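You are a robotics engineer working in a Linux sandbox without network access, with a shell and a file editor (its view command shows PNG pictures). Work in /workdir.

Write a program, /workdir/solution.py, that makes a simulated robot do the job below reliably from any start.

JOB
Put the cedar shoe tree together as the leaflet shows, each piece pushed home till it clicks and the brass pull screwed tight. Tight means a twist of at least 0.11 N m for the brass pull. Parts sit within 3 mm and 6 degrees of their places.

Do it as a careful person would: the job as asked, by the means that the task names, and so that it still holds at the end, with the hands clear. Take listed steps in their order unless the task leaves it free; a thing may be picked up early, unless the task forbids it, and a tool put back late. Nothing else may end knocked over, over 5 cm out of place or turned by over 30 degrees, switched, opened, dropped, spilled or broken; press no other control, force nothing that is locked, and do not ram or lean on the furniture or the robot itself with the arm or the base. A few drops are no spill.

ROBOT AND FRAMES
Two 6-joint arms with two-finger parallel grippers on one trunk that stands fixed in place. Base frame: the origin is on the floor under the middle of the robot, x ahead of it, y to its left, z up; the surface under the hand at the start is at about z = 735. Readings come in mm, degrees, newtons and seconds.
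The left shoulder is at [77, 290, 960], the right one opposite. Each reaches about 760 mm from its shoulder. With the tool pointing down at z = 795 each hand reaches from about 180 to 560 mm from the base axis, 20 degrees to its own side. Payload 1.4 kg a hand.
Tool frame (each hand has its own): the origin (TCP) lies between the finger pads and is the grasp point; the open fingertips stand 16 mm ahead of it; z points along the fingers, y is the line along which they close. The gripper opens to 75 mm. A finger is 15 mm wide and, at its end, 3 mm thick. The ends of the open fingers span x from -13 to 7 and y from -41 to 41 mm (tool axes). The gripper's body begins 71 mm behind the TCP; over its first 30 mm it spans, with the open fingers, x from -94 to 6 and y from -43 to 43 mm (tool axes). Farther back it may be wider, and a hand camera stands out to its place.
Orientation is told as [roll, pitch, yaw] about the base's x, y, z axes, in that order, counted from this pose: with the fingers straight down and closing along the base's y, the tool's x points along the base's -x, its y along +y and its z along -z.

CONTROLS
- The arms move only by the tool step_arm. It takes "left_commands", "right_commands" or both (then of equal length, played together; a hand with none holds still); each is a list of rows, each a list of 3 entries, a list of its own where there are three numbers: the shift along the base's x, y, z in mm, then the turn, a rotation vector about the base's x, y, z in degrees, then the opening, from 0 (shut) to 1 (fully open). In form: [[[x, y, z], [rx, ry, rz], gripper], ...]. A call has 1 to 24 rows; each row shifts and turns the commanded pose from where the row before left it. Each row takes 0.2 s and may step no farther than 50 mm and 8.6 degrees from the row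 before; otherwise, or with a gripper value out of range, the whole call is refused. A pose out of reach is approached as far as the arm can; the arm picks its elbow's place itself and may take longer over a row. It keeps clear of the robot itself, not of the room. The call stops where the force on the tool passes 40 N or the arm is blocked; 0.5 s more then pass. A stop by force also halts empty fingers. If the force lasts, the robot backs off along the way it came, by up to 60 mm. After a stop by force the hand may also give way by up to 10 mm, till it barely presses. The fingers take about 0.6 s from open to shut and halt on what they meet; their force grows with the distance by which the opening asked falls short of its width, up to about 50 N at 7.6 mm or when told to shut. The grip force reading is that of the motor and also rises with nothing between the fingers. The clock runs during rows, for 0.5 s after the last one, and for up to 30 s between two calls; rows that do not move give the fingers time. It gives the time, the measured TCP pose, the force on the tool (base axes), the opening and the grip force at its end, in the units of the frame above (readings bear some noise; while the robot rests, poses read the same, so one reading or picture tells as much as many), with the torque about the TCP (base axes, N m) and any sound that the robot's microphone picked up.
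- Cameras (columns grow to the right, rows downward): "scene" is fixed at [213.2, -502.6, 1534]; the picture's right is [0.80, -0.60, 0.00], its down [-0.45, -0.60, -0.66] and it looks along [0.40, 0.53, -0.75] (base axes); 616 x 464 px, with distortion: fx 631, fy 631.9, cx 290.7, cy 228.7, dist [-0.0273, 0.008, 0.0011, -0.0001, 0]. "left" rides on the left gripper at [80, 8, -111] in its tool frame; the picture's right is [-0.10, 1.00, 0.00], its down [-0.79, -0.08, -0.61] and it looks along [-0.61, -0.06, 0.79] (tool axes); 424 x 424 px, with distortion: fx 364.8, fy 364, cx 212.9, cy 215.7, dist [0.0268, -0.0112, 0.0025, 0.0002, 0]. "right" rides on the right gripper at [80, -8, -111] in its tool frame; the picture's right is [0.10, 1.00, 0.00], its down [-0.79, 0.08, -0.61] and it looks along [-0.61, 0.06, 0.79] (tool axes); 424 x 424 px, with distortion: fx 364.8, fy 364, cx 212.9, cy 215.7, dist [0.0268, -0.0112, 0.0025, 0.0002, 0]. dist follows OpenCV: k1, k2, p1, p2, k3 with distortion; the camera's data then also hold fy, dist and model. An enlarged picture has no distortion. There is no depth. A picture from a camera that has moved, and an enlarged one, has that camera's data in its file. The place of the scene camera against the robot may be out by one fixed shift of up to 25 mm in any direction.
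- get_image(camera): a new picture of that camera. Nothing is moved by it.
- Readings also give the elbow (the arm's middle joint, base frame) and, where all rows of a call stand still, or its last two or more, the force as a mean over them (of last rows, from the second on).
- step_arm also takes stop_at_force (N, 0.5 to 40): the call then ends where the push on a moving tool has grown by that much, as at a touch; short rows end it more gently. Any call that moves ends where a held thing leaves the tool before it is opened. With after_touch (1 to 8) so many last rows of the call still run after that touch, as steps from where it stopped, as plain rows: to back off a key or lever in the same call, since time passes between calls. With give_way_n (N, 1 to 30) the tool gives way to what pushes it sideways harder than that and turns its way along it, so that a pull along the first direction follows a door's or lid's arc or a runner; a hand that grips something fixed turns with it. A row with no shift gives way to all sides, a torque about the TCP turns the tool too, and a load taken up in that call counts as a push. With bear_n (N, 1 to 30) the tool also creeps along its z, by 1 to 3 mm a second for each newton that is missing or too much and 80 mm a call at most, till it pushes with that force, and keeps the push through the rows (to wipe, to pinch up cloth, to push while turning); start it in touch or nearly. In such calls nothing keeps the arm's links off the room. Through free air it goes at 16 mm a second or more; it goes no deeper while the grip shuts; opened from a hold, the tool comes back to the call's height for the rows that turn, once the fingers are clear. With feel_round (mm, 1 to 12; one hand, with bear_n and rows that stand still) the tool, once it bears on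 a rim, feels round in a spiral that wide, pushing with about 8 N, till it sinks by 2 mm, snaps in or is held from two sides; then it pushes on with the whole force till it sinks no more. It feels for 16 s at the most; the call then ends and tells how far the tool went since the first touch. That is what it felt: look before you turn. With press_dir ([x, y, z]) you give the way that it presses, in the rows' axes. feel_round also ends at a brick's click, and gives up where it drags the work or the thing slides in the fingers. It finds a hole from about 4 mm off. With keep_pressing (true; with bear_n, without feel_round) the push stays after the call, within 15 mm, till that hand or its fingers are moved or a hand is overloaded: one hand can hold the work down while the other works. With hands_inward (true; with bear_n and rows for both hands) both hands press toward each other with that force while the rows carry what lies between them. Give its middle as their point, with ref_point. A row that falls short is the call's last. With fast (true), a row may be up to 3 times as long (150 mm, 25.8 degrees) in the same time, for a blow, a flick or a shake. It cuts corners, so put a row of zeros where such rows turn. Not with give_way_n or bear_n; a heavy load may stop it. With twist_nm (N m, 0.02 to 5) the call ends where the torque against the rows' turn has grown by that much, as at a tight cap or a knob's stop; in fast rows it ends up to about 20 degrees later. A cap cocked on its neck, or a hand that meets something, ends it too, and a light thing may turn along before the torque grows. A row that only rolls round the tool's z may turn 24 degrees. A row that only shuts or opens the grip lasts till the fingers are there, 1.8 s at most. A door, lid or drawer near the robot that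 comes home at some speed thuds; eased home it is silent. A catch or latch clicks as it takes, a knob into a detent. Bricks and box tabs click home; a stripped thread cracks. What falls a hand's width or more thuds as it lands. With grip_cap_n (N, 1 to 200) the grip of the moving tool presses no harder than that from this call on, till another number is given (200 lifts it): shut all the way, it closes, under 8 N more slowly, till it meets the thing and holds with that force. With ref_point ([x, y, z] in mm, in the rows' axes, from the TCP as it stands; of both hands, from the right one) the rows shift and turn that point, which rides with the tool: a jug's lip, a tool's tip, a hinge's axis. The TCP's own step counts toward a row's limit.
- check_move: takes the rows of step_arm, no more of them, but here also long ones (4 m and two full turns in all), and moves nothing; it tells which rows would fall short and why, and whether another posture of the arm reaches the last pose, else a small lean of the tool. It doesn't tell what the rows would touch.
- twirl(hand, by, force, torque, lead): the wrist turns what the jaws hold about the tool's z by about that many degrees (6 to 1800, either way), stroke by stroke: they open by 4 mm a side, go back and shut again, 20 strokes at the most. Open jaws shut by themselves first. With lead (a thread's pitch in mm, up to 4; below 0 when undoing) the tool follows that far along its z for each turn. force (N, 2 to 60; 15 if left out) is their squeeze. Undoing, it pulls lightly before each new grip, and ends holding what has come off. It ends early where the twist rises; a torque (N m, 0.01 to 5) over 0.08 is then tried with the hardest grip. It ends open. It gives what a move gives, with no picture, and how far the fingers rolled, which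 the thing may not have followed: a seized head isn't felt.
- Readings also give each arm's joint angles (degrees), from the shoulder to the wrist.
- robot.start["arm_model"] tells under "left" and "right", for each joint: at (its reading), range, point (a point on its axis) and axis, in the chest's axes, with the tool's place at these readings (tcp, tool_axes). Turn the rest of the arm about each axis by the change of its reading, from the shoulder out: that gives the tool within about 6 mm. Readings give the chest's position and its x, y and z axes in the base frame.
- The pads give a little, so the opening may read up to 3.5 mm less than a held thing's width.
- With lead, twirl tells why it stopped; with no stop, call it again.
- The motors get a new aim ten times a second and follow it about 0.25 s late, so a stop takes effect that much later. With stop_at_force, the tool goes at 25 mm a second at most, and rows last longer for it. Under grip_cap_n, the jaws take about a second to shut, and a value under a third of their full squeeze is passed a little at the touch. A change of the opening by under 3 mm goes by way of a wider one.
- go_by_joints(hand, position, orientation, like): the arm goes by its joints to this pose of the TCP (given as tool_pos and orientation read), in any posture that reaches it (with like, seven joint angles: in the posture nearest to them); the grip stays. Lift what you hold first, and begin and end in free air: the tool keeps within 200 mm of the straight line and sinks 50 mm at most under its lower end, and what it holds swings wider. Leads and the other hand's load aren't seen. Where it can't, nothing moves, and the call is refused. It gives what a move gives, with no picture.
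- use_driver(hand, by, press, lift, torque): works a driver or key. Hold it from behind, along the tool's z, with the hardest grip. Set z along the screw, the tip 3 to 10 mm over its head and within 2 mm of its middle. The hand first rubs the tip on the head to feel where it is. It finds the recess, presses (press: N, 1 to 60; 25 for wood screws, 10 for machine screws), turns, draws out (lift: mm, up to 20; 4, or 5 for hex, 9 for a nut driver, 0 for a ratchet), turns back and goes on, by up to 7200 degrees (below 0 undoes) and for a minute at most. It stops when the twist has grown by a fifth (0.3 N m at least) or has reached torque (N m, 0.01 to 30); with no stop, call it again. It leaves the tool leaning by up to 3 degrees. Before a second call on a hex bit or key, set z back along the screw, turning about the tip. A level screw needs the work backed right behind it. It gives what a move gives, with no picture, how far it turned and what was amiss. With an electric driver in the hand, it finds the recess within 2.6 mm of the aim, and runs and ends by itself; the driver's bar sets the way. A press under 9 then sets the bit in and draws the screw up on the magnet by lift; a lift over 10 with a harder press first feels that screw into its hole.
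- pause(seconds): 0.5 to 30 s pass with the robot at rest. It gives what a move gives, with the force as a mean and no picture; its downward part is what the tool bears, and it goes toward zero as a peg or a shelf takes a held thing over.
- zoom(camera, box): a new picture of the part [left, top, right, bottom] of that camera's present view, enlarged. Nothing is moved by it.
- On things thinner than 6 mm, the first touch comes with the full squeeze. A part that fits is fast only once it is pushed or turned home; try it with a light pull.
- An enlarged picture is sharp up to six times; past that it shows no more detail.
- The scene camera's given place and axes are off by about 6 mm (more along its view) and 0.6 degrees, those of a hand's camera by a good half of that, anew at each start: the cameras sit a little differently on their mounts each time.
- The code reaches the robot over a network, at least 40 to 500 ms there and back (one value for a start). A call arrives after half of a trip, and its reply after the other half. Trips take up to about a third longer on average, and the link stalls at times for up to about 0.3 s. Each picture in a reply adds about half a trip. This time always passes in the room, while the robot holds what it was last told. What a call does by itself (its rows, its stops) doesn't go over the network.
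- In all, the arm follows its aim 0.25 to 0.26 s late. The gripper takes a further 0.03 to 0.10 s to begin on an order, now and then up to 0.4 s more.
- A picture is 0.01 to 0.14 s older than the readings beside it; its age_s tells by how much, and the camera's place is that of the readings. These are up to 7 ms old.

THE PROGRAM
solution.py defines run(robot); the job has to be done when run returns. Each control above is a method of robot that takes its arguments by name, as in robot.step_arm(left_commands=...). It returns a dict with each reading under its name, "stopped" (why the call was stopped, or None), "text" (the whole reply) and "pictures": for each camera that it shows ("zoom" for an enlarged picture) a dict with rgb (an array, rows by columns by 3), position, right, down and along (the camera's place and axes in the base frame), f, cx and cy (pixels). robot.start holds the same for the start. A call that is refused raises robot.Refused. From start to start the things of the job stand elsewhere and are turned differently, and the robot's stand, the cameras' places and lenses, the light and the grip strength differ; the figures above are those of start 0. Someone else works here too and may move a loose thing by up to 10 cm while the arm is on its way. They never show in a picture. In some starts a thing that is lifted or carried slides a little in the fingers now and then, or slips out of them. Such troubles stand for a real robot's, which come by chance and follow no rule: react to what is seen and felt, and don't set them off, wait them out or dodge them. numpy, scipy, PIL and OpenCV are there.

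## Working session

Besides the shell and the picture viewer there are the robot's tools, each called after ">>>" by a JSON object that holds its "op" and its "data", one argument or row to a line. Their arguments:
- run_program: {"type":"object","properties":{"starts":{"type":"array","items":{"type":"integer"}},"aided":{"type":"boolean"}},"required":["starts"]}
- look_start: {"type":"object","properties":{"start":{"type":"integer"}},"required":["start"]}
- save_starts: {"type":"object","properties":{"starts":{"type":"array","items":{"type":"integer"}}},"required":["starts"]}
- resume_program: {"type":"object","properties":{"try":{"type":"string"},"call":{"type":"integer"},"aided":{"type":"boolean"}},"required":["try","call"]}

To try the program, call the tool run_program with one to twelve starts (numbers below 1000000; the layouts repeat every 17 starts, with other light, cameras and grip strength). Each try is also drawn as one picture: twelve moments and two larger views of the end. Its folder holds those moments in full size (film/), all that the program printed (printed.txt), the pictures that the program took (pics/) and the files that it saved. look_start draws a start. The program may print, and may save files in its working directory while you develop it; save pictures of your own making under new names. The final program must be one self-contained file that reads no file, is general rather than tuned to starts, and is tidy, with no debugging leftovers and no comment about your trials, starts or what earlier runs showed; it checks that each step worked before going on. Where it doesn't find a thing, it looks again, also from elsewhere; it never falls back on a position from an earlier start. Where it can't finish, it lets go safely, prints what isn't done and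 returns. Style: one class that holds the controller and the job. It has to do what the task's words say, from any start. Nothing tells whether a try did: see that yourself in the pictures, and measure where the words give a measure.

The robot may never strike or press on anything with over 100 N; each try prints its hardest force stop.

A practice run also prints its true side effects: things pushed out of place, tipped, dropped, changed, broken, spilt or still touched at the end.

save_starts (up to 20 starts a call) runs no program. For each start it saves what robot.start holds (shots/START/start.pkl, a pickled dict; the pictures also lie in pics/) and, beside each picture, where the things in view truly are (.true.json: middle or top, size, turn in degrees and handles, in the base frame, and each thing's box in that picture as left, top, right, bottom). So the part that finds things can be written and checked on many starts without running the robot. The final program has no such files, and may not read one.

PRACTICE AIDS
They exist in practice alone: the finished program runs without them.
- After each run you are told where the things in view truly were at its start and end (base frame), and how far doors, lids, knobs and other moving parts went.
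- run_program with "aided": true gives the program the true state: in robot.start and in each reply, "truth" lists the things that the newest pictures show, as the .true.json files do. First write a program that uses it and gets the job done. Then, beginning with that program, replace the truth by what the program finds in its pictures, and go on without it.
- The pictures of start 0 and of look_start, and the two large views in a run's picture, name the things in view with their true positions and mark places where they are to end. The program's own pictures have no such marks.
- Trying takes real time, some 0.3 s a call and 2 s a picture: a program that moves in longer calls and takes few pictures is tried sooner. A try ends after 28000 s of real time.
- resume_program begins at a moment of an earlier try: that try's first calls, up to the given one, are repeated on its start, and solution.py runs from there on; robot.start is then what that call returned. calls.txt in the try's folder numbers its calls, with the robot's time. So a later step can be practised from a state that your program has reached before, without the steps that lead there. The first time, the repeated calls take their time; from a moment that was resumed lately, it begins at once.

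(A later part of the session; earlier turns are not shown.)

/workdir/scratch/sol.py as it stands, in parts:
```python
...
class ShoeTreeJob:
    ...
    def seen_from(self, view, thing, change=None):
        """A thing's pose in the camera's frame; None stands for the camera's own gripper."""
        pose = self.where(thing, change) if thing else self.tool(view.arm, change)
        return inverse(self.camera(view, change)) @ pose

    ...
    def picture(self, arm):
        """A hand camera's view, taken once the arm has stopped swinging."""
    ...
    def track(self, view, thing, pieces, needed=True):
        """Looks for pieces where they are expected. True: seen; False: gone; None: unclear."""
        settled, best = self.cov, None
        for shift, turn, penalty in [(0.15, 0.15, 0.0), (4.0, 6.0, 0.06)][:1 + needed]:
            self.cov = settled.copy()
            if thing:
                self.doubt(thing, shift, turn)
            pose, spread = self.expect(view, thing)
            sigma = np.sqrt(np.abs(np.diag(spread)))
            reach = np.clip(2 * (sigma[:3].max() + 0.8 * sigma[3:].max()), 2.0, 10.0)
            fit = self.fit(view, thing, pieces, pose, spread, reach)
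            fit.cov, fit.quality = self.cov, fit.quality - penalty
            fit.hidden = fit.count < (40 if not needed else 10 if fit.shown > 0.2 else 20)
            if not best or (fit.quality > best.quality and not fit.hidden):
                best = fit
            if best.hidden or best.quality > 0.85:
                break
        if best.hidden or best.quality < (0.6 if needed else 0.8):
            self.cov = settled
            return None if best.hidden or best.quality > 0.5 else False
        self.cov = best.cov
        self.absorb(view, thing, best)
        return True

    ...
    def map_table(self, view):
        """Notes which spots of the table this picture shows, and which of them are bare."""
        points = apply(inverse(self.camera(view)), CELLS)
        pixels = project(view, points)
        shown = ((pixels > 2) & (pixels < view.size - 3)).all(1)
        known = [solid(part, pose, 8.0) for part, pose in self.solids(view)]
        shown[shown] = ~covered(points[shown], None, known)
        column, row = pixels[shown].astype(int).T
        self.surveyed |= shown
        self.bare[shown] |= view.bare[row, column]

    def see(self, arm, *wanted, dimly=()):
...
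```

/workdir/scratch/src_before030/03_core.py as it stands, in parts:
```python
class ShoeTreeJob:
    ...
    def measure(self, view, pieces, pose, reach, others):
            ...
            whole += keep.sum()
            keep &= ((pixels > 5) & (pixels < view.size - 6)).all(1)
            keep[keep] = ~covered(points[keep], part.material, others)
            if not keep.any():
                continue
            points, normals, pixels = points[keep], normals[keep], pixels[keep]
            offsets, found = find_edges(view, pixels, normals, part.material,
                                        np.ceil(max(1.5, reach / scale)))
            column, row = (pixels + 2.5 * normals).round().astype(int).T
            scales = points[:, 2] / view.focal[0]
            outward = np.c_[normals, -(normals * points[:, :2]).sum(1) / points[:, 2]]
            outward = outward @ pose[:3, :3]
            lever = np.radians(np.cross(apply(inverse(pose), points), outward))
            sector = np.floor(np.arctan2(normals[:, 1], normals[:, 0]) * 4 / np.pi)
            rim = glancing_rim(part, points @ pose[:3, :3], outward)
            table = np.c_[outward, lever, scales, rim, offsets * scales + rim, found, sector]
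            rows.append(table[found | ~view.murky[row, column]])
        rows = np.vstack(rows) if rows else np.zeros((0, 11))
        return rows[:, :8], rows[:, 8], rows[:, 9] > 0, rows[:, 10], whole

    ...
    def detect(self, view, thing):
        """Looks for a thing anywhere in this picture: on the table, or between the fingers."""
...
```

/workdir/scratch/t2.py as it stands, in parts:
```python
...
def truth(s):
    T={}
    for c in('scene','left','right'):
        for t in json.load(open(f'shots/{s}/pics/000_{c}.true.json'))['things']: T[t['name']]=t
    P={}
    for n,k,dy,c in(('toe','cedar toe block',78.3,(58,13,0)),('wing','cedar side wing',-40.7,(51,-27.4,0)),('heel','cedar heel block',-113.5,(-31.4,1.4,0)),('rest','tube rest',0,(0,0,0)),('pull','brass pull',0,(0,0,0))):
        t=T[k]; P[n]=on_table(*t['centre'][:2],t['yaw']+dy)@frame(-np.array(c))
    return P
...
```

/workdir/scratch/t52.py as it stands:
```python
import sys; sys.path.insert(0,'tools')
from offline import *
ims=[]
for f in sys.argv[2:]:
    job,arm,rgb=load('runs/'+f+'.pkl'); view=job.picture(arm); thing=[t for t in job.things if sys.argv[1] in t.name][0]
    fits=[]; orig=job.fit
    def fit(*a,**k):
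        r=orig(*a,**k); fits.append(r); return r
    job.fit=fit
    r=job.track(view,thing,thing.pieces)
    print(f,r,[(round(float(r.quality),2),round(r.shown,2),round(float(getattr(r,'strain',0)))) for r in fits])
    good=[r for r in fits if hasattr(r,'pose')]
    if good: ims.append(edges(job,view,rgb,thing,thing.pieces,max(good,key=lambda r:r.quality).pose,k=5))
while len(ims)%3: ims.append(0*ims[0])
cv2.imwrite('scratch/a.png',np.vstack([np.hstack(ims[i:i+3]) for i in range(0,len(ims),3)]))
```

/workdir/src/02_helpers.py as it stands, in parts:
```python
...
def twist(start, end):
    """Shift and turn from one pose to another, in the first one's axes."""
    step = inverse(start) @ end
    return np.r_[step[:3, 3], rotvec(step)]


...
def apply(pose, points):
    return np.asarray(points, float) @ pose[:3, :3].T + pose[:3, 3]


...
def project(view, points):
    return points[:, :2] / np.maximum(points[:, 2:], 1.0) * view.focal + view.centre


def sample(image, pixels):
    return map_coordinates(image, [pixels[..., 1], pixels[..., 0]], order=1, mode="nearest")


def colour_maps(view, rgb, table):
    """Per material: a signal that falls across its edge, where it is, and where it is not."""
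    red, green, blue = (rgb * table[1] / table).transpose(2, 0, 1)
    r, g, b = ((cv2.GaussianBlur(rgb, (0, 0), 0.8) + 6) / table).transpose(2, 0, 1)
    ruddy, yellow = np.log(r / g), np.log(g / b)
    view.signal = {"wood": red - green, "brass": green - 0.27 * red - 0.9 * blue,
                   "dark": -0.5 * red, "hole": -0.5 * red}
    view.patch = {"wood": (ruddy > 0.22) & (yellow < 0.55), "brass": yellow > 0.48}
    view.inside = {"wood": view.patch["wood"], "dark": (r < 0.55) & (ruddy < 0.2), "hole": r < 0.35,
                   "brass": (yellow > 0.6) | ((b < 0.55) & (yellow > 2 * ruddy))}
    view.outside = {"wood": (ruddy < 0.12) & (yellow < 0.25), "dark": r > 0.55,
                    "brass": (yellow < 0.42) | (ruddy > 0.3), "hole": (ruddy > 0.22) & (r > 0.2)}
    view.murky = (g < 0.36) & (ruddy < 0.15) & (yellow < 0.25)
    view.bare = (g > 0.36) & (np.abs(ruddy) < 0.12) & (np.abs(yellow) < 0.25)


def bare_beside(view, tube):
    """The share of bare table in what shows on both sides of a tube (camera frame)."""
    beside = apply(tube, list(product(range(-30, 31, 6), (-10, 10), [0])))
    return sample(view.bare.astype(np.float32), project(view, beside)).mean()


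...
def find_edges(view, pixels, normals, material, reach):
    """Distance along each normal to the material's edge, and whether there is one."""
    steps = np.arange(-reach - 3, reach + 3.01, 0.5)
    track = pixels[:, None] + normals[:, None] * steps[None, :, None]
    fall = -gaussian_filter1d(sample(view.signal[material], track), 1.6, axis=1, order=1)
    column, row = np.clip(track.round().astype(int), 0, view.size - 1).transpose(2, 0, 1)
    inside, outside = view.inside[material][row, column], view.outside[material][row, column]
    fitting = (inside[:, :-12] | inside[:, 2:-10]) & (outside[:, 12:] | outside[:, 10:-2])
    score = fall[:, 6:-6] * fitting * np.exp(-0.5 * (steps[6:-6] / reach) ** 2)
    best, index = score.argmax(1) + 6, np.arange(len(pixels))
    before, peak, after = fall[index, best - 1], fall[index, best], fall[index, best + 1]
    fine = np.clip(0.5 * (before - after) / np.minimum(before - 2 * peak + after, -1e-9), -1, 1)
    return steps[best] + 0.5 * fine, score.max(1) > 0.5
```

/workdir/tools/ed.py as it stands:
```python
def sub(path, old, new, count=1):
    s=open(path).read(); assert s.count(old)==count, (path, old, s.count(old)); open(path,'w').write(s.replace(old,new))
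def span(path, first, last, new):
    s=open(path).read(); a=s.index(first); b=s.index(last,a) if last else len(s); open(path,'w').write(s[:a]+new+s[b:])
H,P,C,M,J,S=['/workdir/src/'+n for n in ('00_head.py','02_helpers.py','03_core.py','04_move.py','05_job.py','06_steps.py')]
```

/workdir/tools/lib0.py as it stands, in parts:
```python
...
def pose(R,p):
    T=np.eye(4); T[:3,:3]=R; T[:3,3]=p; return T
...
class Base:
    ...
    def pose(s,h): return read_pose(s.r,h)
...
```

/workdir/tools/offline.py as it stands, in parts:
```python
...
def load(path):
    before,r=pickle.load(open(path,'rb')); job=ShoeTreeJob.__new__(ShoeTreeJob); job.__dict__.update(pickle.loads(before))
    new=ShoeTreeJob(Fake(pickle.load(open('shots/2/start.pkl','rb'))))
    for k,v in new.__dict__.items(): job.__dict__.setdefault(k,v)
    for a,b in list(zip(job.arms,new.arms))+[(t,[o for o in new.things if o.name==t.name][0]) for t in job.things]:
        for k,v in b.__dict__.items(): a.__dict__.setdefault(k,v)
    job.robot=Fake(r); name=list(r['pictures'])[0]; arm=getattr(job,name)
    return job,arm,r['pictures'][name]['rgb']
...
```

View /workdir/scratch/a.png

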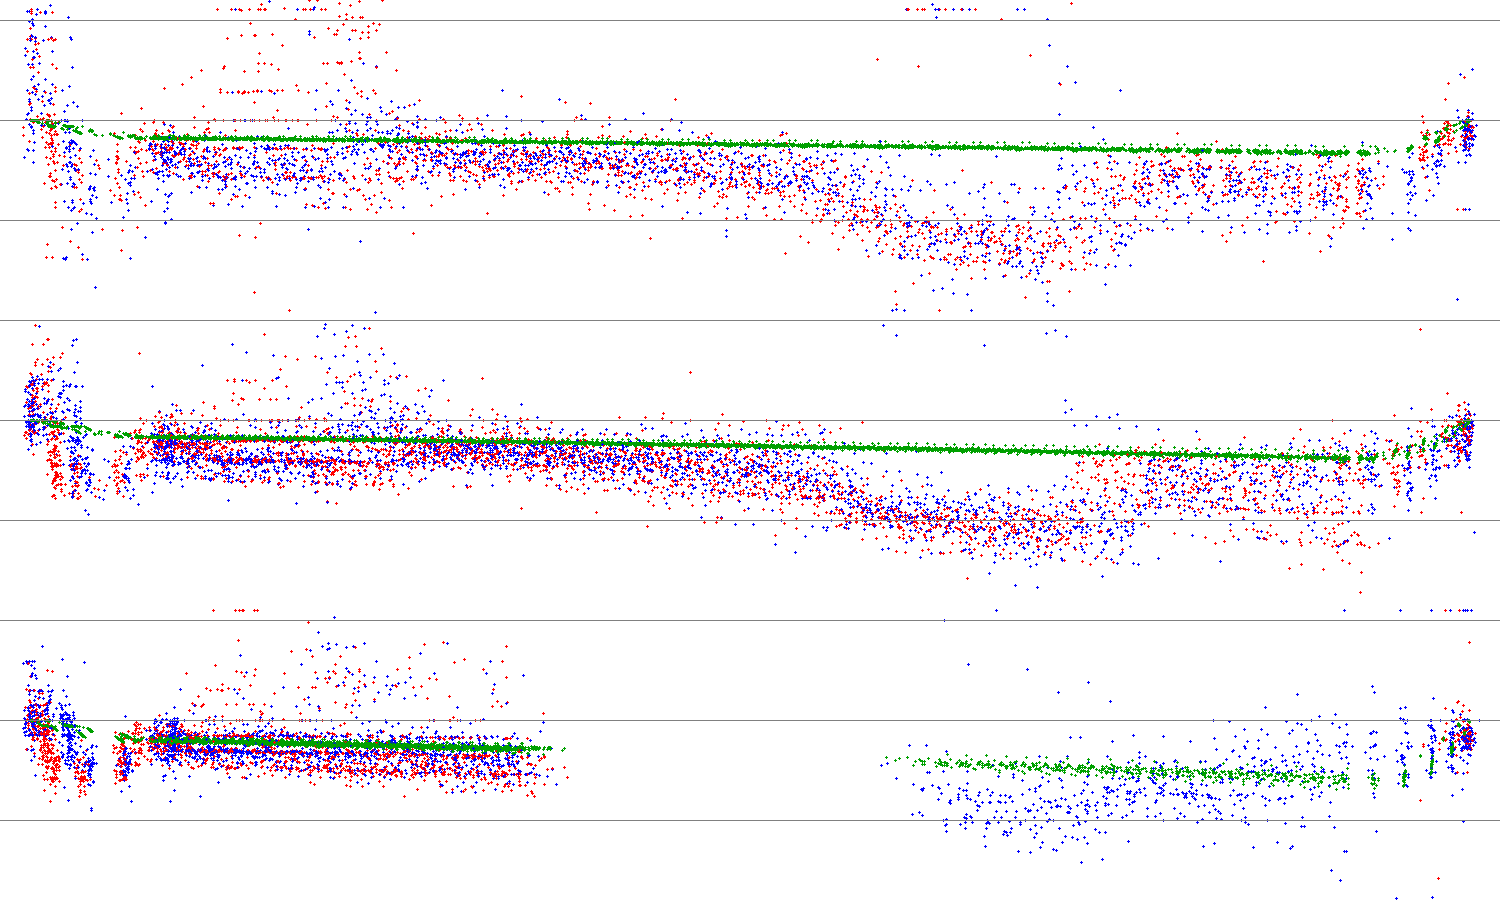

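```bash
cd /workdir; cat > scratch/t57.py <<'E'
"""broad regression: track the logged things anew; compare with another tag"""
import sys,re,glob,random; sys.path.insert(0,'tools')
from offline import *
from multiprocessing import Pool
cats={}
for d in sorted(glob.glob('runs/02[79]_start*')):
    for l in open(d+'/log.txt'):
        m=re.match(r'\[(\d+)\] track (left|right) (\w+ \w+)( held)?: (\w+) q=\[([^\]]*)\] shown=\S+ n=(\d+)',l)
        if m and int(m[7])>=10 and os.path.exists(f'{d}/v{int(m[1]):03d}.pkl'):
            cats.setdefault((m[3].split()[1] if 'tube' in m[3] else m[3],bool(m[4]),m[5]=='True'),set()).add((d,int(m[1]),m[3]))
cases=[]
for k,v in sorted(cats.items()):
    v=sorted(v); random.Random(1).shuffle(v); cases+=[(k,)+c for c in v[:60 if k[2] else 25]]
def one(case):
    k,d,n,name=case
    job,arm,rgb=load(f'{d}/v{n:03d}.pkl'); t=[t for t in job.things if t.name==name]
    if not t or t[0].pose is None: return None
    t=t[0]; view=job.picture(arm); qs=[]; orig=job.fit
    def fit(*a,**kw):
        r=orig(*a,**kw); qs.append(r.quality); return r
    job.fit=fit; r=job.track(view,t,t.pieces)
    return r,max(qs),job.seen_from(view,t)
if __name__=='__main__':
    with Pool(2) as p: res=dict(zip(cases,p.map(one,cases)))
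    pickle.dump(res,open(f'scratch/t57_{sys.argv[1]}.pkl','wb'))
    old=pickle.load(open(f'scratch/t57_{sys.argv[-1]}.pkl','rb')); np.set_printoptions(precision=2)
    for k in sorted(cats):
        cs=[c for c in cases if c[0]==k and res[c] and old.get(c)]
        if not cs: continue
        both=[c for c in cs if res[c][0] and old[c][0]]
        D=np.array([np.abs(twist(old[c][2],res[c][2])) for c in both]+[np.zeros(6)])
        cnt=lambda R:[sum(R[c][0] is v for c in cs) for v in (True,None,False)]
        print(k,len(cs),'T/N/F',cnt(old),'->',cnt(res),'q5/50',np.percentile([old[c][1] for c in cs],[5,50]),np.percentile([res[c][1] for c in cs],[5,50]),'d50/95',np.percentile(np.linalg.norm(D[:,:3],axis=1),[50,95]))
        for c in cs:
            if res[c][0]!=old[c][0] and (res[c][0] or old[c][0]): print('     ',c[1][5:],c[2],c[3],old[c][0],round(old[c][1],2),'->',res[c][0],round(res[c][1],2))
E
cp src/02_helpers.py scratch/h_new.py; cp scratch/src_before030/02_helpers.py src/02_helpers.py; time python3 scratch/t57.py old >/dev/null; cp scratch/h_new.py src/02_helpers.py; python3 scratch/t57.py sig old
```

```text
('brass pull', False, True) 60 T/N/F [60, 0, 0] -> [60, 0, 0] q5/50 [0.9  0.98] [0.9  0.99] d50/95 [0.14 0.43]
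('brass pull', True, False) 25 T/N/F [24, 1, 0] -> [25, 0, 0] q5/50 [0.68 0.76] [0.75 0.85] d50/95 [0.28 1.01]
      029_start37 271 brass pull None 0.51 -> True 0.74
('brass pull', True, True) 60 T/N/F [60, 0, 0] -> [60, 0, 0] q5/50 [0.9  0.98] [0.89 0.98] d50/95 [0.03 0.16]
('heel block', False, False) 5 T/N/F [0, 0, 5] -> [2, 0, 3] q5/50 [0. 0.] [0. 0.] d50/95 [0. 0.]
      027_start50 5 heel block False 0.0 -> True 0.95
      029_start36 5 heel block False 0.11 -> True 0.96
('heel block', False, True) 60 T/N/F [59, 0, 1] -> [59, 0, 1] q5/50 [0.71 0.93] [0.72 0.94] d50/95 [0.03 0.16]
('heel block', True, False) 25 T/N/F [4, 21, 0] -> [2, 23, 0] q5/50 [0.54 0.56] [0.54 0.56] d50/95 [0.15 1.09]
      029_start40 190 heel block True 0.72 -> None 0.54
      029_start40 192 heel block True 0.71 -> None 0.61
('heel block', True, True) 60 T/N/F [60, 0, 0] -> [60, 0, 0] q5/50 [0.76 0.82] [0.74 0.82] d50/95 [0.02 0.34]
('side wing', False, False) 12 T/N/F [0, 1, 11] -> [0, 1, 11] q5/50 [0. 0.] [0. 0.] d50/95 [0. 0.]
('side wing', False, True) 60 T/N/F [60, 0, 0] -> [60, 0, 0] q5/50 [0.75 0.94] [0.75 0.94] d50/95 [0. 0.]
('side wing', True, True) 60 T/N/F [60, 0, 0] -> [60, 0, 0] q5/50 [0.85 0.94] [0.85 0.94] d50/95 [0. 0.]
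('toe block', False, False) 25 T/N/F [0, 8, 17] -> [0, 8, 17] q5/50 [0. 0.] [0. 0.] d50/95 [0. 0.]
('toe block', False, True) 60 T/N/F [56, 4, 0] -> [56, 4, 0] q5/50 [0.69 0.93] [0.69 0.93] d50/95 [0.   0.16]
('toe block', True, False) 1 T/N/F [0, 0, 1] -> [0, 0, 1] q5/50 [0.43 0.43] [0.43 0.43] d50/95 [0. 0.]
('toe block', True, True) 60 T/N/F [60, 0, 0] -> [60, 0, 0] q5/50 [0.83 0.94] [0.83 0.94] d50/95 [0. 0.]
('tube', False, False) 25 T/N/F [14, 2, 9] -> [16, 2, 7] q5/50 [-0.04  0.64] [0.   0.77] d50/95 [1.62 4.72]
      027_start26 10 first tube True 0.67 -> None 0.57
      029_start47 7 first tube False 0.47 -> True 0.78
      029_start38 83 first tube None 0.53 -> True 0.83
      027_start31 131 first tube None 0.54 -> True 0.68
      029_start41 99 second tube False 0.43 -> True 0.99
      027_start30 7 second tube True 0.64 -> False 0.45
      027_start30 9 second tube True 0.91 -> None 0.51
      027_start31 135 second tube False 0.44 -> True 0.85
('tube', False, True) 60 T/N/F [56, 0, 4] -> [56, 0, 4] q5/50 [0.5  0.92] [0.48 0.94] d50/95 [0.11 0.79]
('tube', True, False) 25 T/N/F [18, 7, 0] -> [23, 2, 0] q5/50 [0.56 0.66] [0.61 0.76] d50/95 [0.26 3.39]
      027_start29 102 first tube None 0.62 -> True 0.69
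      029_start41 347 second tube None 0.57 -> True 0.79
      029_start42 101 first tube None 0.58 -> True 0.68
      029_start34 185 second tube None 0.56 -> True 0.76
      029_start41 340 second tube None 0.63 -> True 1.0
('tube', True, True) 60 T/N/F [60, 0, 0] -> [60, 0, 0] q5/50 [0.87 0.99] [0.87 0.99] d50/95 [0.07 0.89]
real	0m29.996s
user	0m54.107s
sys	0m1.550s
```

```bash
cd /workdir; python3 - <<'E'
import sys; sys.path.insert(0,'/workdir/tools')
from ed import *
sub(P,'''    column, row = np.clip(track.round()''','''    fall -= gaussian_filter1d(fall, 6.0, axis=1)
    column, row = np.clip(track.round()''')
sub(P,'score.max(1) > 0.5','score.max(1) > 0.3')
E
python3 scratch/t57.py ridge sig; python3 scratch/t54.py new | tail -2| cut -c1-200; python3 scratch/t52.py "first tube" 029_start41/v102 029_start41/v105 029_start41/v116 029_start41/v120
```

```text
('brass pull', False, True) 60 T/N/F [60, 0, 0] -> [60, 0, 0] q5/50 [0.9  0.99] [0.9  0.97] d50/95 [0.06 0.23]
('brass pull', True, False) 25 T/N/F [25, 0, 0] -> [25, 0, 0] q5/50 [0.75 0.85] [0.78 0.84] d50/95 [0.06 0.76]
('brass pull', True, True) 60 T/N/F [60, 0, 0] -> [60, 0, 0] q5/50 [0.89 0.98] [0.87 0.98] d50/95 [0.02 0.07]
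('heel block', False, False) 5 T/N/F [2, 0, 3] -> [1, 0, 4] q5/50 [0. 0.] [0. 0.] d50/95 [0.1  0.19]
      027_start50 5 heel block True 0.95 -> False 0.0
('heel block', False, True) 60 T/N/F [59, 0, 1] -> [59, 0, 1] q5/50 [0.72 0.94] [0.74 0.93] d50/95 [0.04 0.11]
('heel block', True, False) 25 T/N/F [2, 23, 0] -> [2, 23, 0] q5/50 [0.54 0.56] [0.52 0.56] d50/95 [0.07 0.1 ]
('heel block', True, True) 60 T/N/F [60, 0, 0] -> [60, 0, 0] q5/50 [0.74 0.82] [0.72 0.8 ] d50/95 [0.03 0.18]
('side wing', False, False) 12 T/N/F [0, 1, 11] -> [0, 0, 12] q5/50 [0. 0.] [0. 0.] d50/95 [0. 0.]
('side wing', False, True) 60 T/N/F [60, 0, 0] -> [60, 0, 0] q5/50 [0.75 0.94] [0.76 0.95] d50/95 [0.06 0.45]
('side wing', True, True) 60 T/N/F [60, 0, 0] -> [60, 0, 0] q5/50 [0.85 0.94] [0.83 0.93] d50/95 [0.03 0.06]
('toe block', False, False) 25 T/N/F [0, 8, 17] -> [0, 8, 17] q5/50 [0. 0.] [0. 0.] d50/95 [0. 0.]
('toe block', False, True) 60 T/N/F [56, 4, 0] -> [56, 4, 0] q5/50 [0.69 0.93] [0.68 0.92] d50/95 [0.04 0.43]
('toe block', True, False) 1 T/N/F [0, 0, 1] -> [0, 0, 1] q5/50 [0.43 0.43] [0.42 0.42] d50/95 [0. 0.]
('toe block', True, True) 60 T/N/F [60, 0, 0] -> [60, 0, 0] q5/50 [0.83 0.94] [0.83 0.94] d50/95 [0.02 0.06]
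('tube', False, False) 25 T/N/F [16, 2, 7] -> [14, 1, 10] q5/50 [0.   0.77] [0.   0.67] d50/95 [0.19 1.5 ]
      029_start47 7 second tube True 0.77 -> False 0.39
      029_start41 99 second tube True 0.99 -> False 0.15
('tube', False, True) 60 T/N/F [56, 0, 4] -> [56, 0, 4] q5/50 [0.48 0.94] [0.49 0.93] d50/95 [0.06 0.16]
('tube', True, False) 25 T/N/F [23, 2, 0] -> [23, 2, 0] q5/50 [0.61 0.76] [0.6  0.74] d50/95 [0.15 2.29]
('tube', True, True) 60 T/N/F [60, 0, 0] -> [60, 0, 0] q5/50 [0.87 0.99] [0.86 0.98] d50/95 [0.04 1.75]
71 mean [-0.17 -0.35 -0.67  0.47  0.05 -0.75 -0.07  0.02  0.01] sd [1.55 2.54 1.7  1.   0.89 1.56 0.14 0.06 0.06] median abs [0.81 0.64 0.3  0.39 0.3  0.34 0.07 0.03 0.04]
q pct 5/25/50 [[0.525, 0.77, 0.82], [0.86, 0.92, 0.96], [0.845, 0.895, 0.96], [0.95, 0.97, 0.98]]
029_start41/v102 True [(0.85, np.float64(0.5), 3)]
029_start41/v105 True [(0.8, np.float64(0.61), 1), (0.94, np.float64(0.59), 2)]
029_start41/v116 True [(0.91, np.float64(0.61), 1)]
029_start41/v120 True [(0.99, np.float64(0.58), 0)]
```

View /workdir/scratch/a.png

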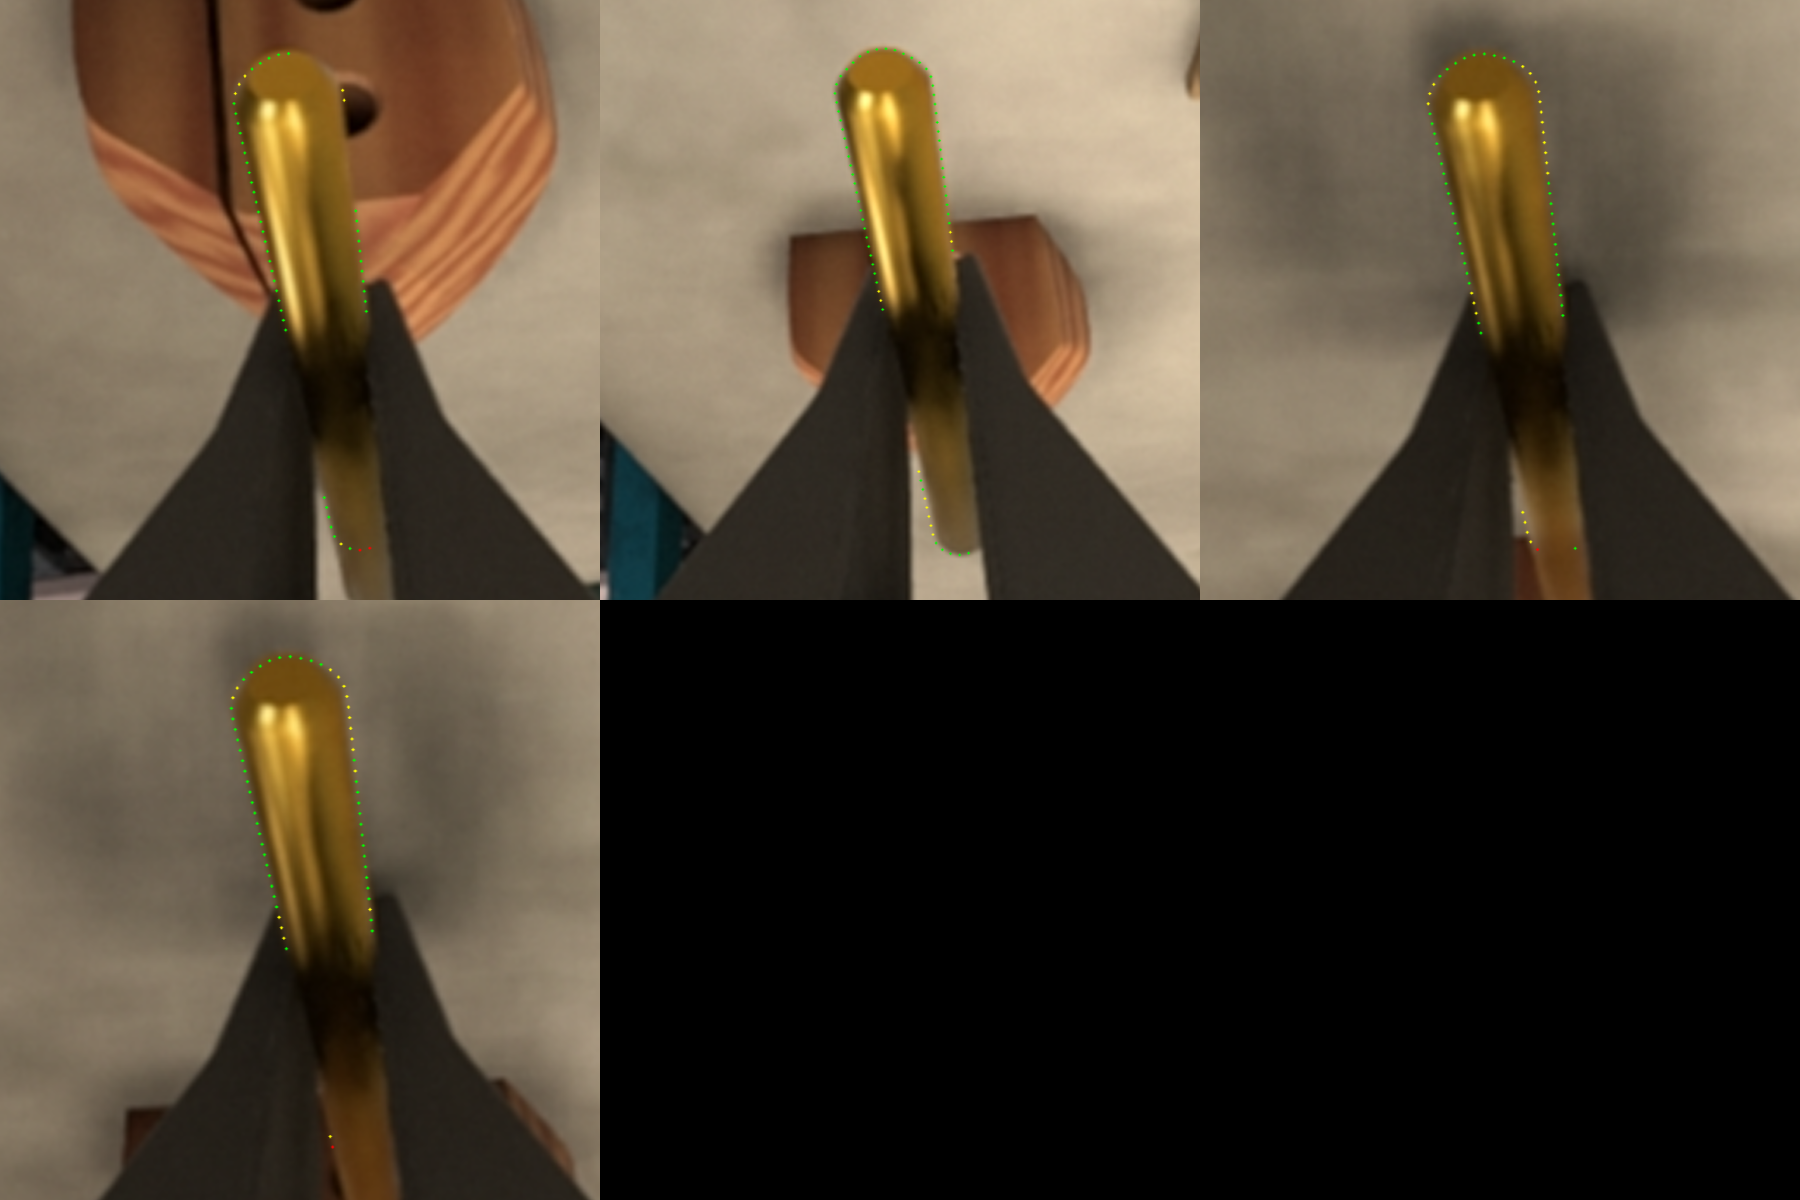

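```bash
cd /workdir; python3 - <<'E'
import sys; sys.path.insert(0,'/workdir/tools')
from ed import *
sub(P,'''    fall -= gaussian_filter1d(fall, 6.0, axis=1)
''','''    sharp = fall - gaussian_filter1d(fall, 6.0, axis=1) > 0.3
''')
sub(P,'score.max(1) > 0.3','score.max(1) > 0.5')
sub(P,'score = fall[:, 6:-6] * fitting','score = (fall * sharp)[:, 6:-6] * fitting')
sub(C,'best.quality > 0.85','best.quality > 0.92')
E
python3 scratch/t57.py ridge sig; python3 scratch/t54.py new | tail -2| cut -c1-200; python3 scratch/t52.py "first tube" 029_start41/v102 029_start41/v105 >/dev/stdout; python3 - <<'E'
import pickle
r=pickle.load(open('/workdir/scratch/t57_ridge.pkl','rb'))
print([(c[1][5:],c[2],round(v[1],2)) for c,v in r.items() if c[0]==('heel block',True,False)])
print([(c[1][5:],c[2],round(v[1],2)) for c,v in r.items() if c[0]==('heel block',True,True) and v[1]<0.78])
E
```

```text
029_start41/v102 True [(0.85, np.float64(0.5), 3), (0.94, np.float64(0.52), 2)]
029_start41/v105 True [(0.8, np.float64(0.61), 1), (0.94, np.float64(0.59), 2)]
[('029_start45', 207, np.float64(0.56)), ('029_start45', 256, np.float64(0.54)), ('029_start45', 273, np.float64(0.52)), ('029_start45', 257, np.float64(0.54)), ('029_start45', 272, np.float64(0.53)), ('029_start45', 176, np.float64(0.55)), ('029_start45', 271, np.float64(0.54)), ('029_start45', 223, np.float64(0.57)), ('029_start45', 239, np.float64(0.54)), ('029_start45', 193, np.float64(0.57)), ('029_start45', 208, np.float64(0.56)), ('029_start45', 240, np.float64(0.57)), ('029_start40', 190, np.float64(0.54)), ('029_start45', 191, np.float64(0.57)), ('029_start40', 192, np.float64(0.61)), ('029_start45', 177, np.float64(0.57)), ('029_start45', 209, np.float64(0.55)), ('029_start45', 255, np.float64(0.56)), ('029_start45', 224, np.float64(0.54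)), ('029_start45', 225, np.float64(0.55)), ('029_start41', 391, np.float64(0.73)), ('029_start45', 192, np.float64(0.57)), ('029_start41', 389, np.float64(0.84)), ('029_start45', 241, np.float64(0.54)), ('029_start45', 175, np.float64(0.56))]
[('027_start29', 196, np.float64(0.74)), ('029_start47', 181, np.float64(0.75)), ('029_start35', 229, np.float64(0.71)), ('027_start5', 294, np.float64(0.76)), ('029_start47', 210, np.float64(0.75)), ('029_start66', 268, np.float64(0.78)), ('027_start25', 298, np.float64(0.69)), ('029_start42', 182, np.float64(0.69)), ('029_start66', 265, np.float64(0.77)), ('029_start41', 387, np.float64(0.77)), ('027_start31', 248, np.float64(0.76)), ('027_start18', 182, np.float64(0.76)), ('029_start37', 219, np.float64(0.76)), ('027_start30', 188, np.float64(0.76)), ('027_start30', 175, np.float64(0.76)), ('029_start42', 196, np.float64(0.77)), ('027_start26', 190, np.float64(0.75))]
```

```bash
cd /workdir; python3 scratch/t57.py ridge sig | cut -c1-150; python3 scratch/t54.py new | tail -2| cut -c1-200; python3 scratch/t52.py "heel" 029_start45/v175 029_start40/v190 029_start41/v391 027_start25/v298 029_start42/v182 029_start47/v210
```

```text
('brass pull', False, True) 60 T/N/F [60, 0, 0] -> [60, 0, 0] q5/50 [0.9  0.99] [0.9  0.98] d50/95 [0.   0.09]
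('brass pull', True, False) 25 T/N/F [25, 0, 0] -> [25, 0, 0] q5/50 [0.75 0.85] [0.76 0.85] d50/95 [0.   0.05]
('brass pull', True, True) 60 T/N/F [60, 0, 0] -> [60, 0, 0] q5/50 [0.89 0.98] [0.92 0.98] d50/95 [0.   0.32]
('heel block', False, False) 5 T/N/F [2, 0, 3] -> [2, 0, 3] q5/50 [0. 0.] [0. 0.] d50/95 [0.   0.09]
('heel block', False, True) 60 T/N/F [59, 0, 1] -> [59, 0, 1] q5/50 [0.72 0.94] [0.72 0.94] d50/95 [0. 0.]
('heel block', True, False) 25 T/N/F [2, 23, 0] -> [2, 23, 0] q5/50 [0.54 0.56] [0.53 0.56] d50/95 [0.   0.02]
('heel block', True, True) 60 T/N/F [60, 0, 0] -> [60, 0, 0] q5/50 [0.74 0.82] [0.74 0.81] d50/95 [0.01 0.05]
('side wing', False, False) 12 T/N/F [0, 1, 11] -> [0, 0, 12] q5/50 [0. 0.] [0. 0.] d50/95 [0. 0.]
('side wing', False, True) 60 T/N/F [60, 0, 0] -> [60, 0, 0] q5/50 [0.75 0.94] [0.76 0.94] d50/95 [0.   0.15]
('side wing', True, True) 60 T/N/F [60, 0, 0] -> [60, 0, 0] q5/50 [0.85 0.94] [0.83 0.94] d50/95 [0.   0.03]
('toe block', False, False) 25 T/N/F [0, 8, 17] -> [0, 8, 17] q5/50 [0. 0.] [0. 0.] d50/95 [0. 0.]
('toe block', False, True) 60 T/N/F [56, 4, 0] -> [56, 4, 0] q5/50 [0.69 0.93] [0.69 0.93] d50/95 [0.   0.07]
('toe block', True, False) 1 T/N/F [0, 0, 1] -> [0, 0, 1] q5/50 [0.43 0.43] [0.42 0.42] d50/95 [0. 0.]
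('toe block', True, True) 60 T/N/F [60, 0, 0] -> [60, 0, 0] q5/50 [0.83 0.94] [0.83 0.94] d50/95 [0.   0.02]
('tube', False, False) 25 T/N/F [16, 2, 7] -> [16, 2, 7] q5/50 [0.   0.77] [0.   0.74] d50/95 [0.07 0.97]
('tube', False, True) 60 T/N/F [56, 0, 4] -> [56, 0, 4] q5/50 [0.48 0.94] [0.48 0.95] d50/95 [0.01 0.13]
('tube', True, False) 25 T/N/F [23, 2, 0] -> [24, 1, 0] q5/50 [0.61 0.76] [0.62 0.75] d50/95 [0.02 0.43]
      029_start39 90 first tube None 0.6 -> True 0.61
('tube', True, True) 60 T/N/F [60, 0, 0] -> [60, 0, 0] q5/50 [0.87 0.99] [0.87 0.99] d50/95 [0.   1.75]
71 mean [-0.26 -0.31 -0.66  0.44  0.06 -0.77 -0.05  0.03  0.  ] sd [1.59 2.55 1.7  1.02 0.88 1.56 0.13 0.06 0.06] median abs [0.8  0.55 0.28 0.42 0.3  0.32 0.08 0.04 0.04]
q pct 5/25/50 [[0.59, 0.81, 0.84], [0.895, 0.95, 0.97], [0.845, 0.94, 0.97], [0.96, 0.98, 0.99]]
029_start45/v175 None [(0.55, np.float64(0.95), 1), (0.5, np.float64(0.95), 0)]
029_start40/v190 None [(0.54, np.float64(0.9), 0), (0.48, np.float64(0.89), 0)]
029_start41/v391 True [(0.69, np.float64(0.73), 2), (0.67, np.float64(0.73), 1)]
027_start25/v298 True [(0.41, np.float64(0.97), 8), (0.63, np.float64(0.92), 7)]
029_start42/v182 True [(0.38, np.float64(0.92), 12), (0.63, np.float64(0.96), 7)]
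029_start47/v210 True [(0.75, np.float64(0.8), 1), (0.66, np.float64(0.81), 0)]
```

View /workdir/scratch/a.png

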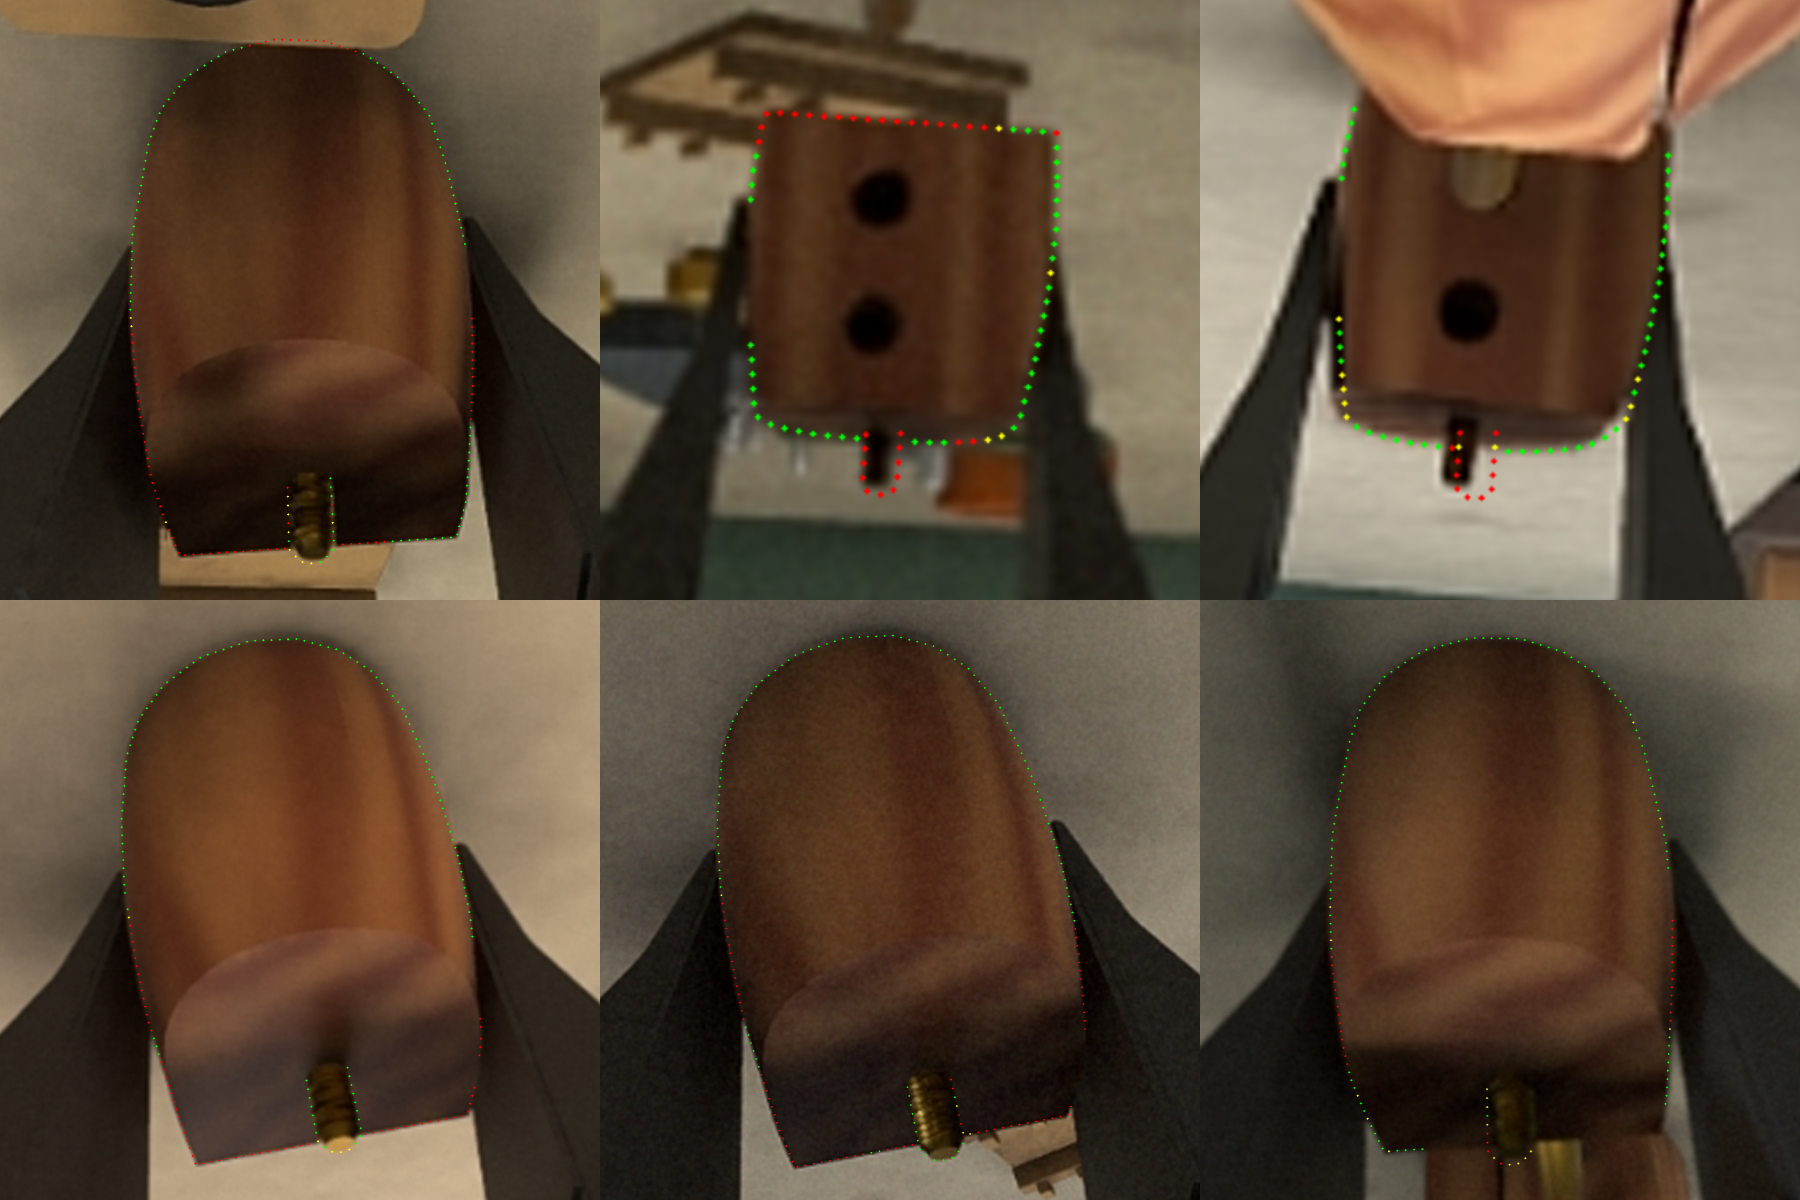

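```bash
cd /workdir; cat > scratch/t58.py <<'E'
"""detect everything from scratch in sampled views and judge it by the truth of that reply"""
import sys,re,glob,random; sys.path.insert(0,'tools')
from offline import *
from multiprocessing import Pool
cases=[]
for d in sorted(glob.glob('runs/02[679]_start*')):
    vs=sorted(glob.glob(d+'/v*.pkl')); cases+=vs[:5]+random.Random(2).sample(vs[5:40],min(2,len(vs[5:40])))
def one(f):
    job,arm,rgb=load(f); truth={t['name']:t for t in job.robot.reply.get('truth') or []}
    if any(t.holder for t in job.things) or len(job.things)<6: return []
    for t in job.things: t.pose=None
    view=job.picture(arm); out=[]
    if not arm.calibrated: job.track(view,None,view.grippers[arm.name][:4])
    for t in job.things:
        if not job.detect(view,t): continue
        key=t.name.split()[1] if 'tube' in t.name or 'pull' in t.name else t.name
        c=[np.array(v['centre']) for k,v in truth.items() if key in k and 'rest' not in k and 'centre' in v]
        m=apply(t.pose,t.middle); e=min([np.linalg.norm((m-x)[:2]) for x in c]+[999])
        out.append((f,t.name,round(e),round(float(t.pose[2,3]-735),1),round(float(t.pose[2,2]),1)))
    return out
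if __name__=='__main__':
    with Pool(2) as p: res=sum(p.map(one,cases),[])
    pickle.dump(res,open(f'scratch/t58_{sys.argv[1]}.pkl','wb')); old=pickle.load(open(f'scratch/t58_{sys.argv[-1]}.pkl','rb'))
    import collections
    print(len(cases),collections.Counter(r[1] for r in res))
    print('wrong',[(r[0][5:-4],)+r[1:] for r in res if r[2]>60 or ('tube' in r[1] and r[3]<10) or r[4]<.9 and 'pull' in r[1]])
    a={r[:2] for r in res}; b={r[:2] for r in old}; print('lost',[(k[0][5:-4],k[1]) for k in sorted(b-a)]); print('gained',len(a-b))
E
mkdir -p scratch/keep; cp src/02_helpers.py src/03_core.py scratch/keep/; cp scratch/src_before030/0[23]*.py src/; time python3 scratch/t58.py old; cp scratch/keep/0[23]*.py src/; python3 scratch/t58.py sig old
python3 - <<'E'
import sys; sys.path.insert(0,'/workdir/tools')
from ed import *
sub(C,'''            column, row = (pixels + 2.5 * normals).round().astype(int).T
''','''            refuted = (shows(view.outside[part.material] & ~view.murky, pixels - 2.5 * normals)
                       | shows(view.inside[part.material] & ~view.murky, pixels + 2.5 * normals))
''')
sub(C,'table[found | ~view.murky[row, column]]','table[found | refuted]')
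sub(P,'''def colour_maps(''','''def shows(mask, pixels):
    column, row = np.moveaxis(pixels.round().astype(int), -1, 0)
    return mask[row.clip(0, mask.shape[0] - 1), column.clip(0, mask.shape[1] - 1)]


def colour_maps(''')
sub(P,'''    column, row = np.clip(track.round().astype(int), 0, view.size - 1).transpose(2, 0, 1)
    inside, outside = view.inside[material][row, column], view.outside[material][row, column]
''','''    inside, outside = shows(view.inside[material], track), shows(view.outside[material], track)
''')
sub(P,'view.murky = (g < 0.36) & (ruddy < 0.15) & (yellow < 0.25)','view.murky = ((g < 0.36) & (ruddy < 0.15) & (yellow < 0.25)) | (r < 0.17)')
sub(P,'return sample(view.bare.astype(np.float32), project(view, beside)).mean()','return shows(view.bare, project(view, beside)).mean()')
sub(M,'''        column, row = pixels[shown].astype(int).T
        self.surveyed |= shown
        self.bare[shown] |= view.bare[row, column]
''','''        self.surveyed |= shown
        self.bare |= shown & shows(view.bare, pixels)
''')
E
python3 scratch/t57.py tell ridge | cut -c1-150; python3 scratch/t58.py tell sig
```

```text
< truncated: earlier output is in /tmp/bash_jobs.1000/7a753d71cda2/stdout >
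d tube', 62, 18.0, 1.0), ('029_start41/v035', 'first tube', 67, 18.0, 1.0), ('029_start47/v007', 'first tube', 32, 4.5, 1.0)]
lost [('026_start2/v003', 'heel block'), ('027_start25/v011', 'toe block'), ('027_start26/v008', 'first tube'), ('027_start26/v027', 'first tube'), ('027_start29/v012', 'toe block'), ('027_start49/v029', 'second tube'), ('029_start34/v002', 'toe block'), ('029_start36/v010', 'toe block'), ('029_start39/v028', 'first tube'), ('029_start42/v034', 'first tube'), ('029_start42/v034', 'second tube'), ('029_start45/v009', 'first tube')]
gained 19
('brass pull', False, True) 60 T/N/F [60, 0, 0] -> [60, 0, 0] q5/50 [0.9  0.98] [0.92 0.98] d50/95 [0. 0.]
('brass pull', True, False) 25 T/N/F [25, 0, 0] -> [25, 0, 0] q5/50 [0.76 0.85] [0.76 0.85] d50/95 [0. 0.]
('brass pull', True, True) 60 T/N/F [60, 0, 0] -> [60, 0, 0] q5/50 [0.92 0.98] [0.93 0.98] d50/95 [0. 0.]
('heel block', False, False) 5 T/N/F [2, 0, 3] -> [2, 0, 3] q5/50 [0. 0.] [0. 0.] d50/95 [0. 0.]
('heel block', False, True) 60 T/N/F [59, 0, 1] -> [59, 0, 1] q5/50 [0.72 0.94] [0.85 0.97] d50/95 [0. 0.]
('heel block', True, False) 25 T/N/F [2, 23, 0] -> [25, 0, 0] q5/50 [0.53 0.56] [0.74 0.93] d50/95 [0. 0.]
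      029_start45 207 heel block None 0.56 -> True 0.96
      029_start45 256 heel block None 0.54 -> True 0.94
      029_start45 273 heel block None 0.52 -> True 0.91
      029_start45 257 heel block None 0.54 -> True 0.94
      029_start45 272 heel block None 0.53 -> True 0.96
      029_start45 176 heel block None 0.55 -> True 0.88
      029_start45 271 heel block None 0.54 -> True 0.92
      029_start45 223 heel block None 0.57 -> True 0.97
      029_start45 239 heel block None 0.54 -> True 0.92
      029_start45 193 heel block None 0.57 -> True 0.95
      029_start45 208 heel block None 0.56 -> True 0.95
      029_start45 240 heel block None 0.57 -> True 0.94
      029_start40 190 heel block None 0.54 -> True 0.76
      029_start45 191 heel block None 0.57 -> True 0.95
      029_start40 192 heel block None 0.61 -> True 0.73
      029_start45 177 heel block None 0.57 -> True 0.92
      029_start45 209 heel block None 0.55 -> True 0.93
      029_start45 255 heel block None 0.56 -> True 0.94
      029_start45 224 heel block None 0.54 -> True 0.91
      029_start45 225 heel block None 0.55 -> True 0.94
      029_start45 192 heel block None 0.57 -> True 0.93
      029_start45 241 heel block None 0.54 -> True 0.93
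      029_start45 175 heel block None 0.56 -> True 0.87
('heel block', True, True) 60 T/N/F [60, 0, 0] -> [60, 0, 0] q5/50 [0.74 0.81] [0.86 0.92] d50/95 [0. 0.]
('side wing', False, False) 12 T/N/F [0, 0, 12] -> [0, 0, 12] q5/50 [0. 0.] [0. 0.] d50/95 [0. 0.]
('side wing', False, True) 60 T/N/F [60, 0, 0] -> [60, 0, 0] q5/50 [0.76 0.94] [0.77 0.96] d50/95 [0. 0.]
('side wing', True, True) 60 T/N/F [60, 0, 0] -> [60, 0, 0] q5/50 [0.83 0.94] [0.93 0.97] d50/95 [0. 0.]
('toe block', False, False) 25 T/N/F [0, 8, 17] -> [2, 6, 17] q5/50 [0. 0.] [0. 0.] d50/95 [0. 0.]
      027_start5 95 toe block None 0.58 -> True 0.87
      027_start5 130 toe block None 0.6 -> True 0.9
('toe block', False, True) 60 T/N/F [56, 4, 0] -> [56, 4, 0] q5/50 [0.69 0.93] [0.71 0.96] d50/95 [0. 0.]
('toe block', True, False) 1 T/N/F [0, 0, 1] -> [0, 0, 1] q5/50 [0.42 0.42] [0.42 0.42] d50/95 [0. 0.]
('toe block', True, True) 60 T/N/F [60, 0, 0] -> [60, 0, 0] q5/50 [0.83 0.94] [0.88 0.98] d50/95 [0. 0.]
('tube', False, False) 25 T/N/F [16, 2, 7] -> [18, 2, 5] q5/50 [0.   0.74] [0.   0.73] d50/95 [0. 0.]
      027_start30 7 second tube False 0.42 -> True 0.63
      027_start30 9 second tube None 0.51 -> True 0.67
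('tube', False, True) 60 T/N/F [56, 0, 4] -> [56, 0, 4] q5/50 [0.48 0.95] [0.48 0.96] d50/95 [0. 0.]
('tube', True, False) 25 T/N/F [24, 1, 0] -> [23, 2, 0] q5/50 [0.62 0.75] [0.61 0.74] d50/95 [0.   0.38]
      029_start34 185 second tube True 0.69 -> None 0.65
('tube', True, True) 60 T/N/F [60, 0, 0] -> [60, 0, 0] q5/50 [0.87 0.99] [0.9  0.99] d50/95 [0. 0.]
Still running in the background as job /tmp/bash_jobs.1000/7a753d71cda2 (pid 20403).
real	3m24.697s
user	6m37.606s
sys	0m0.426s
```

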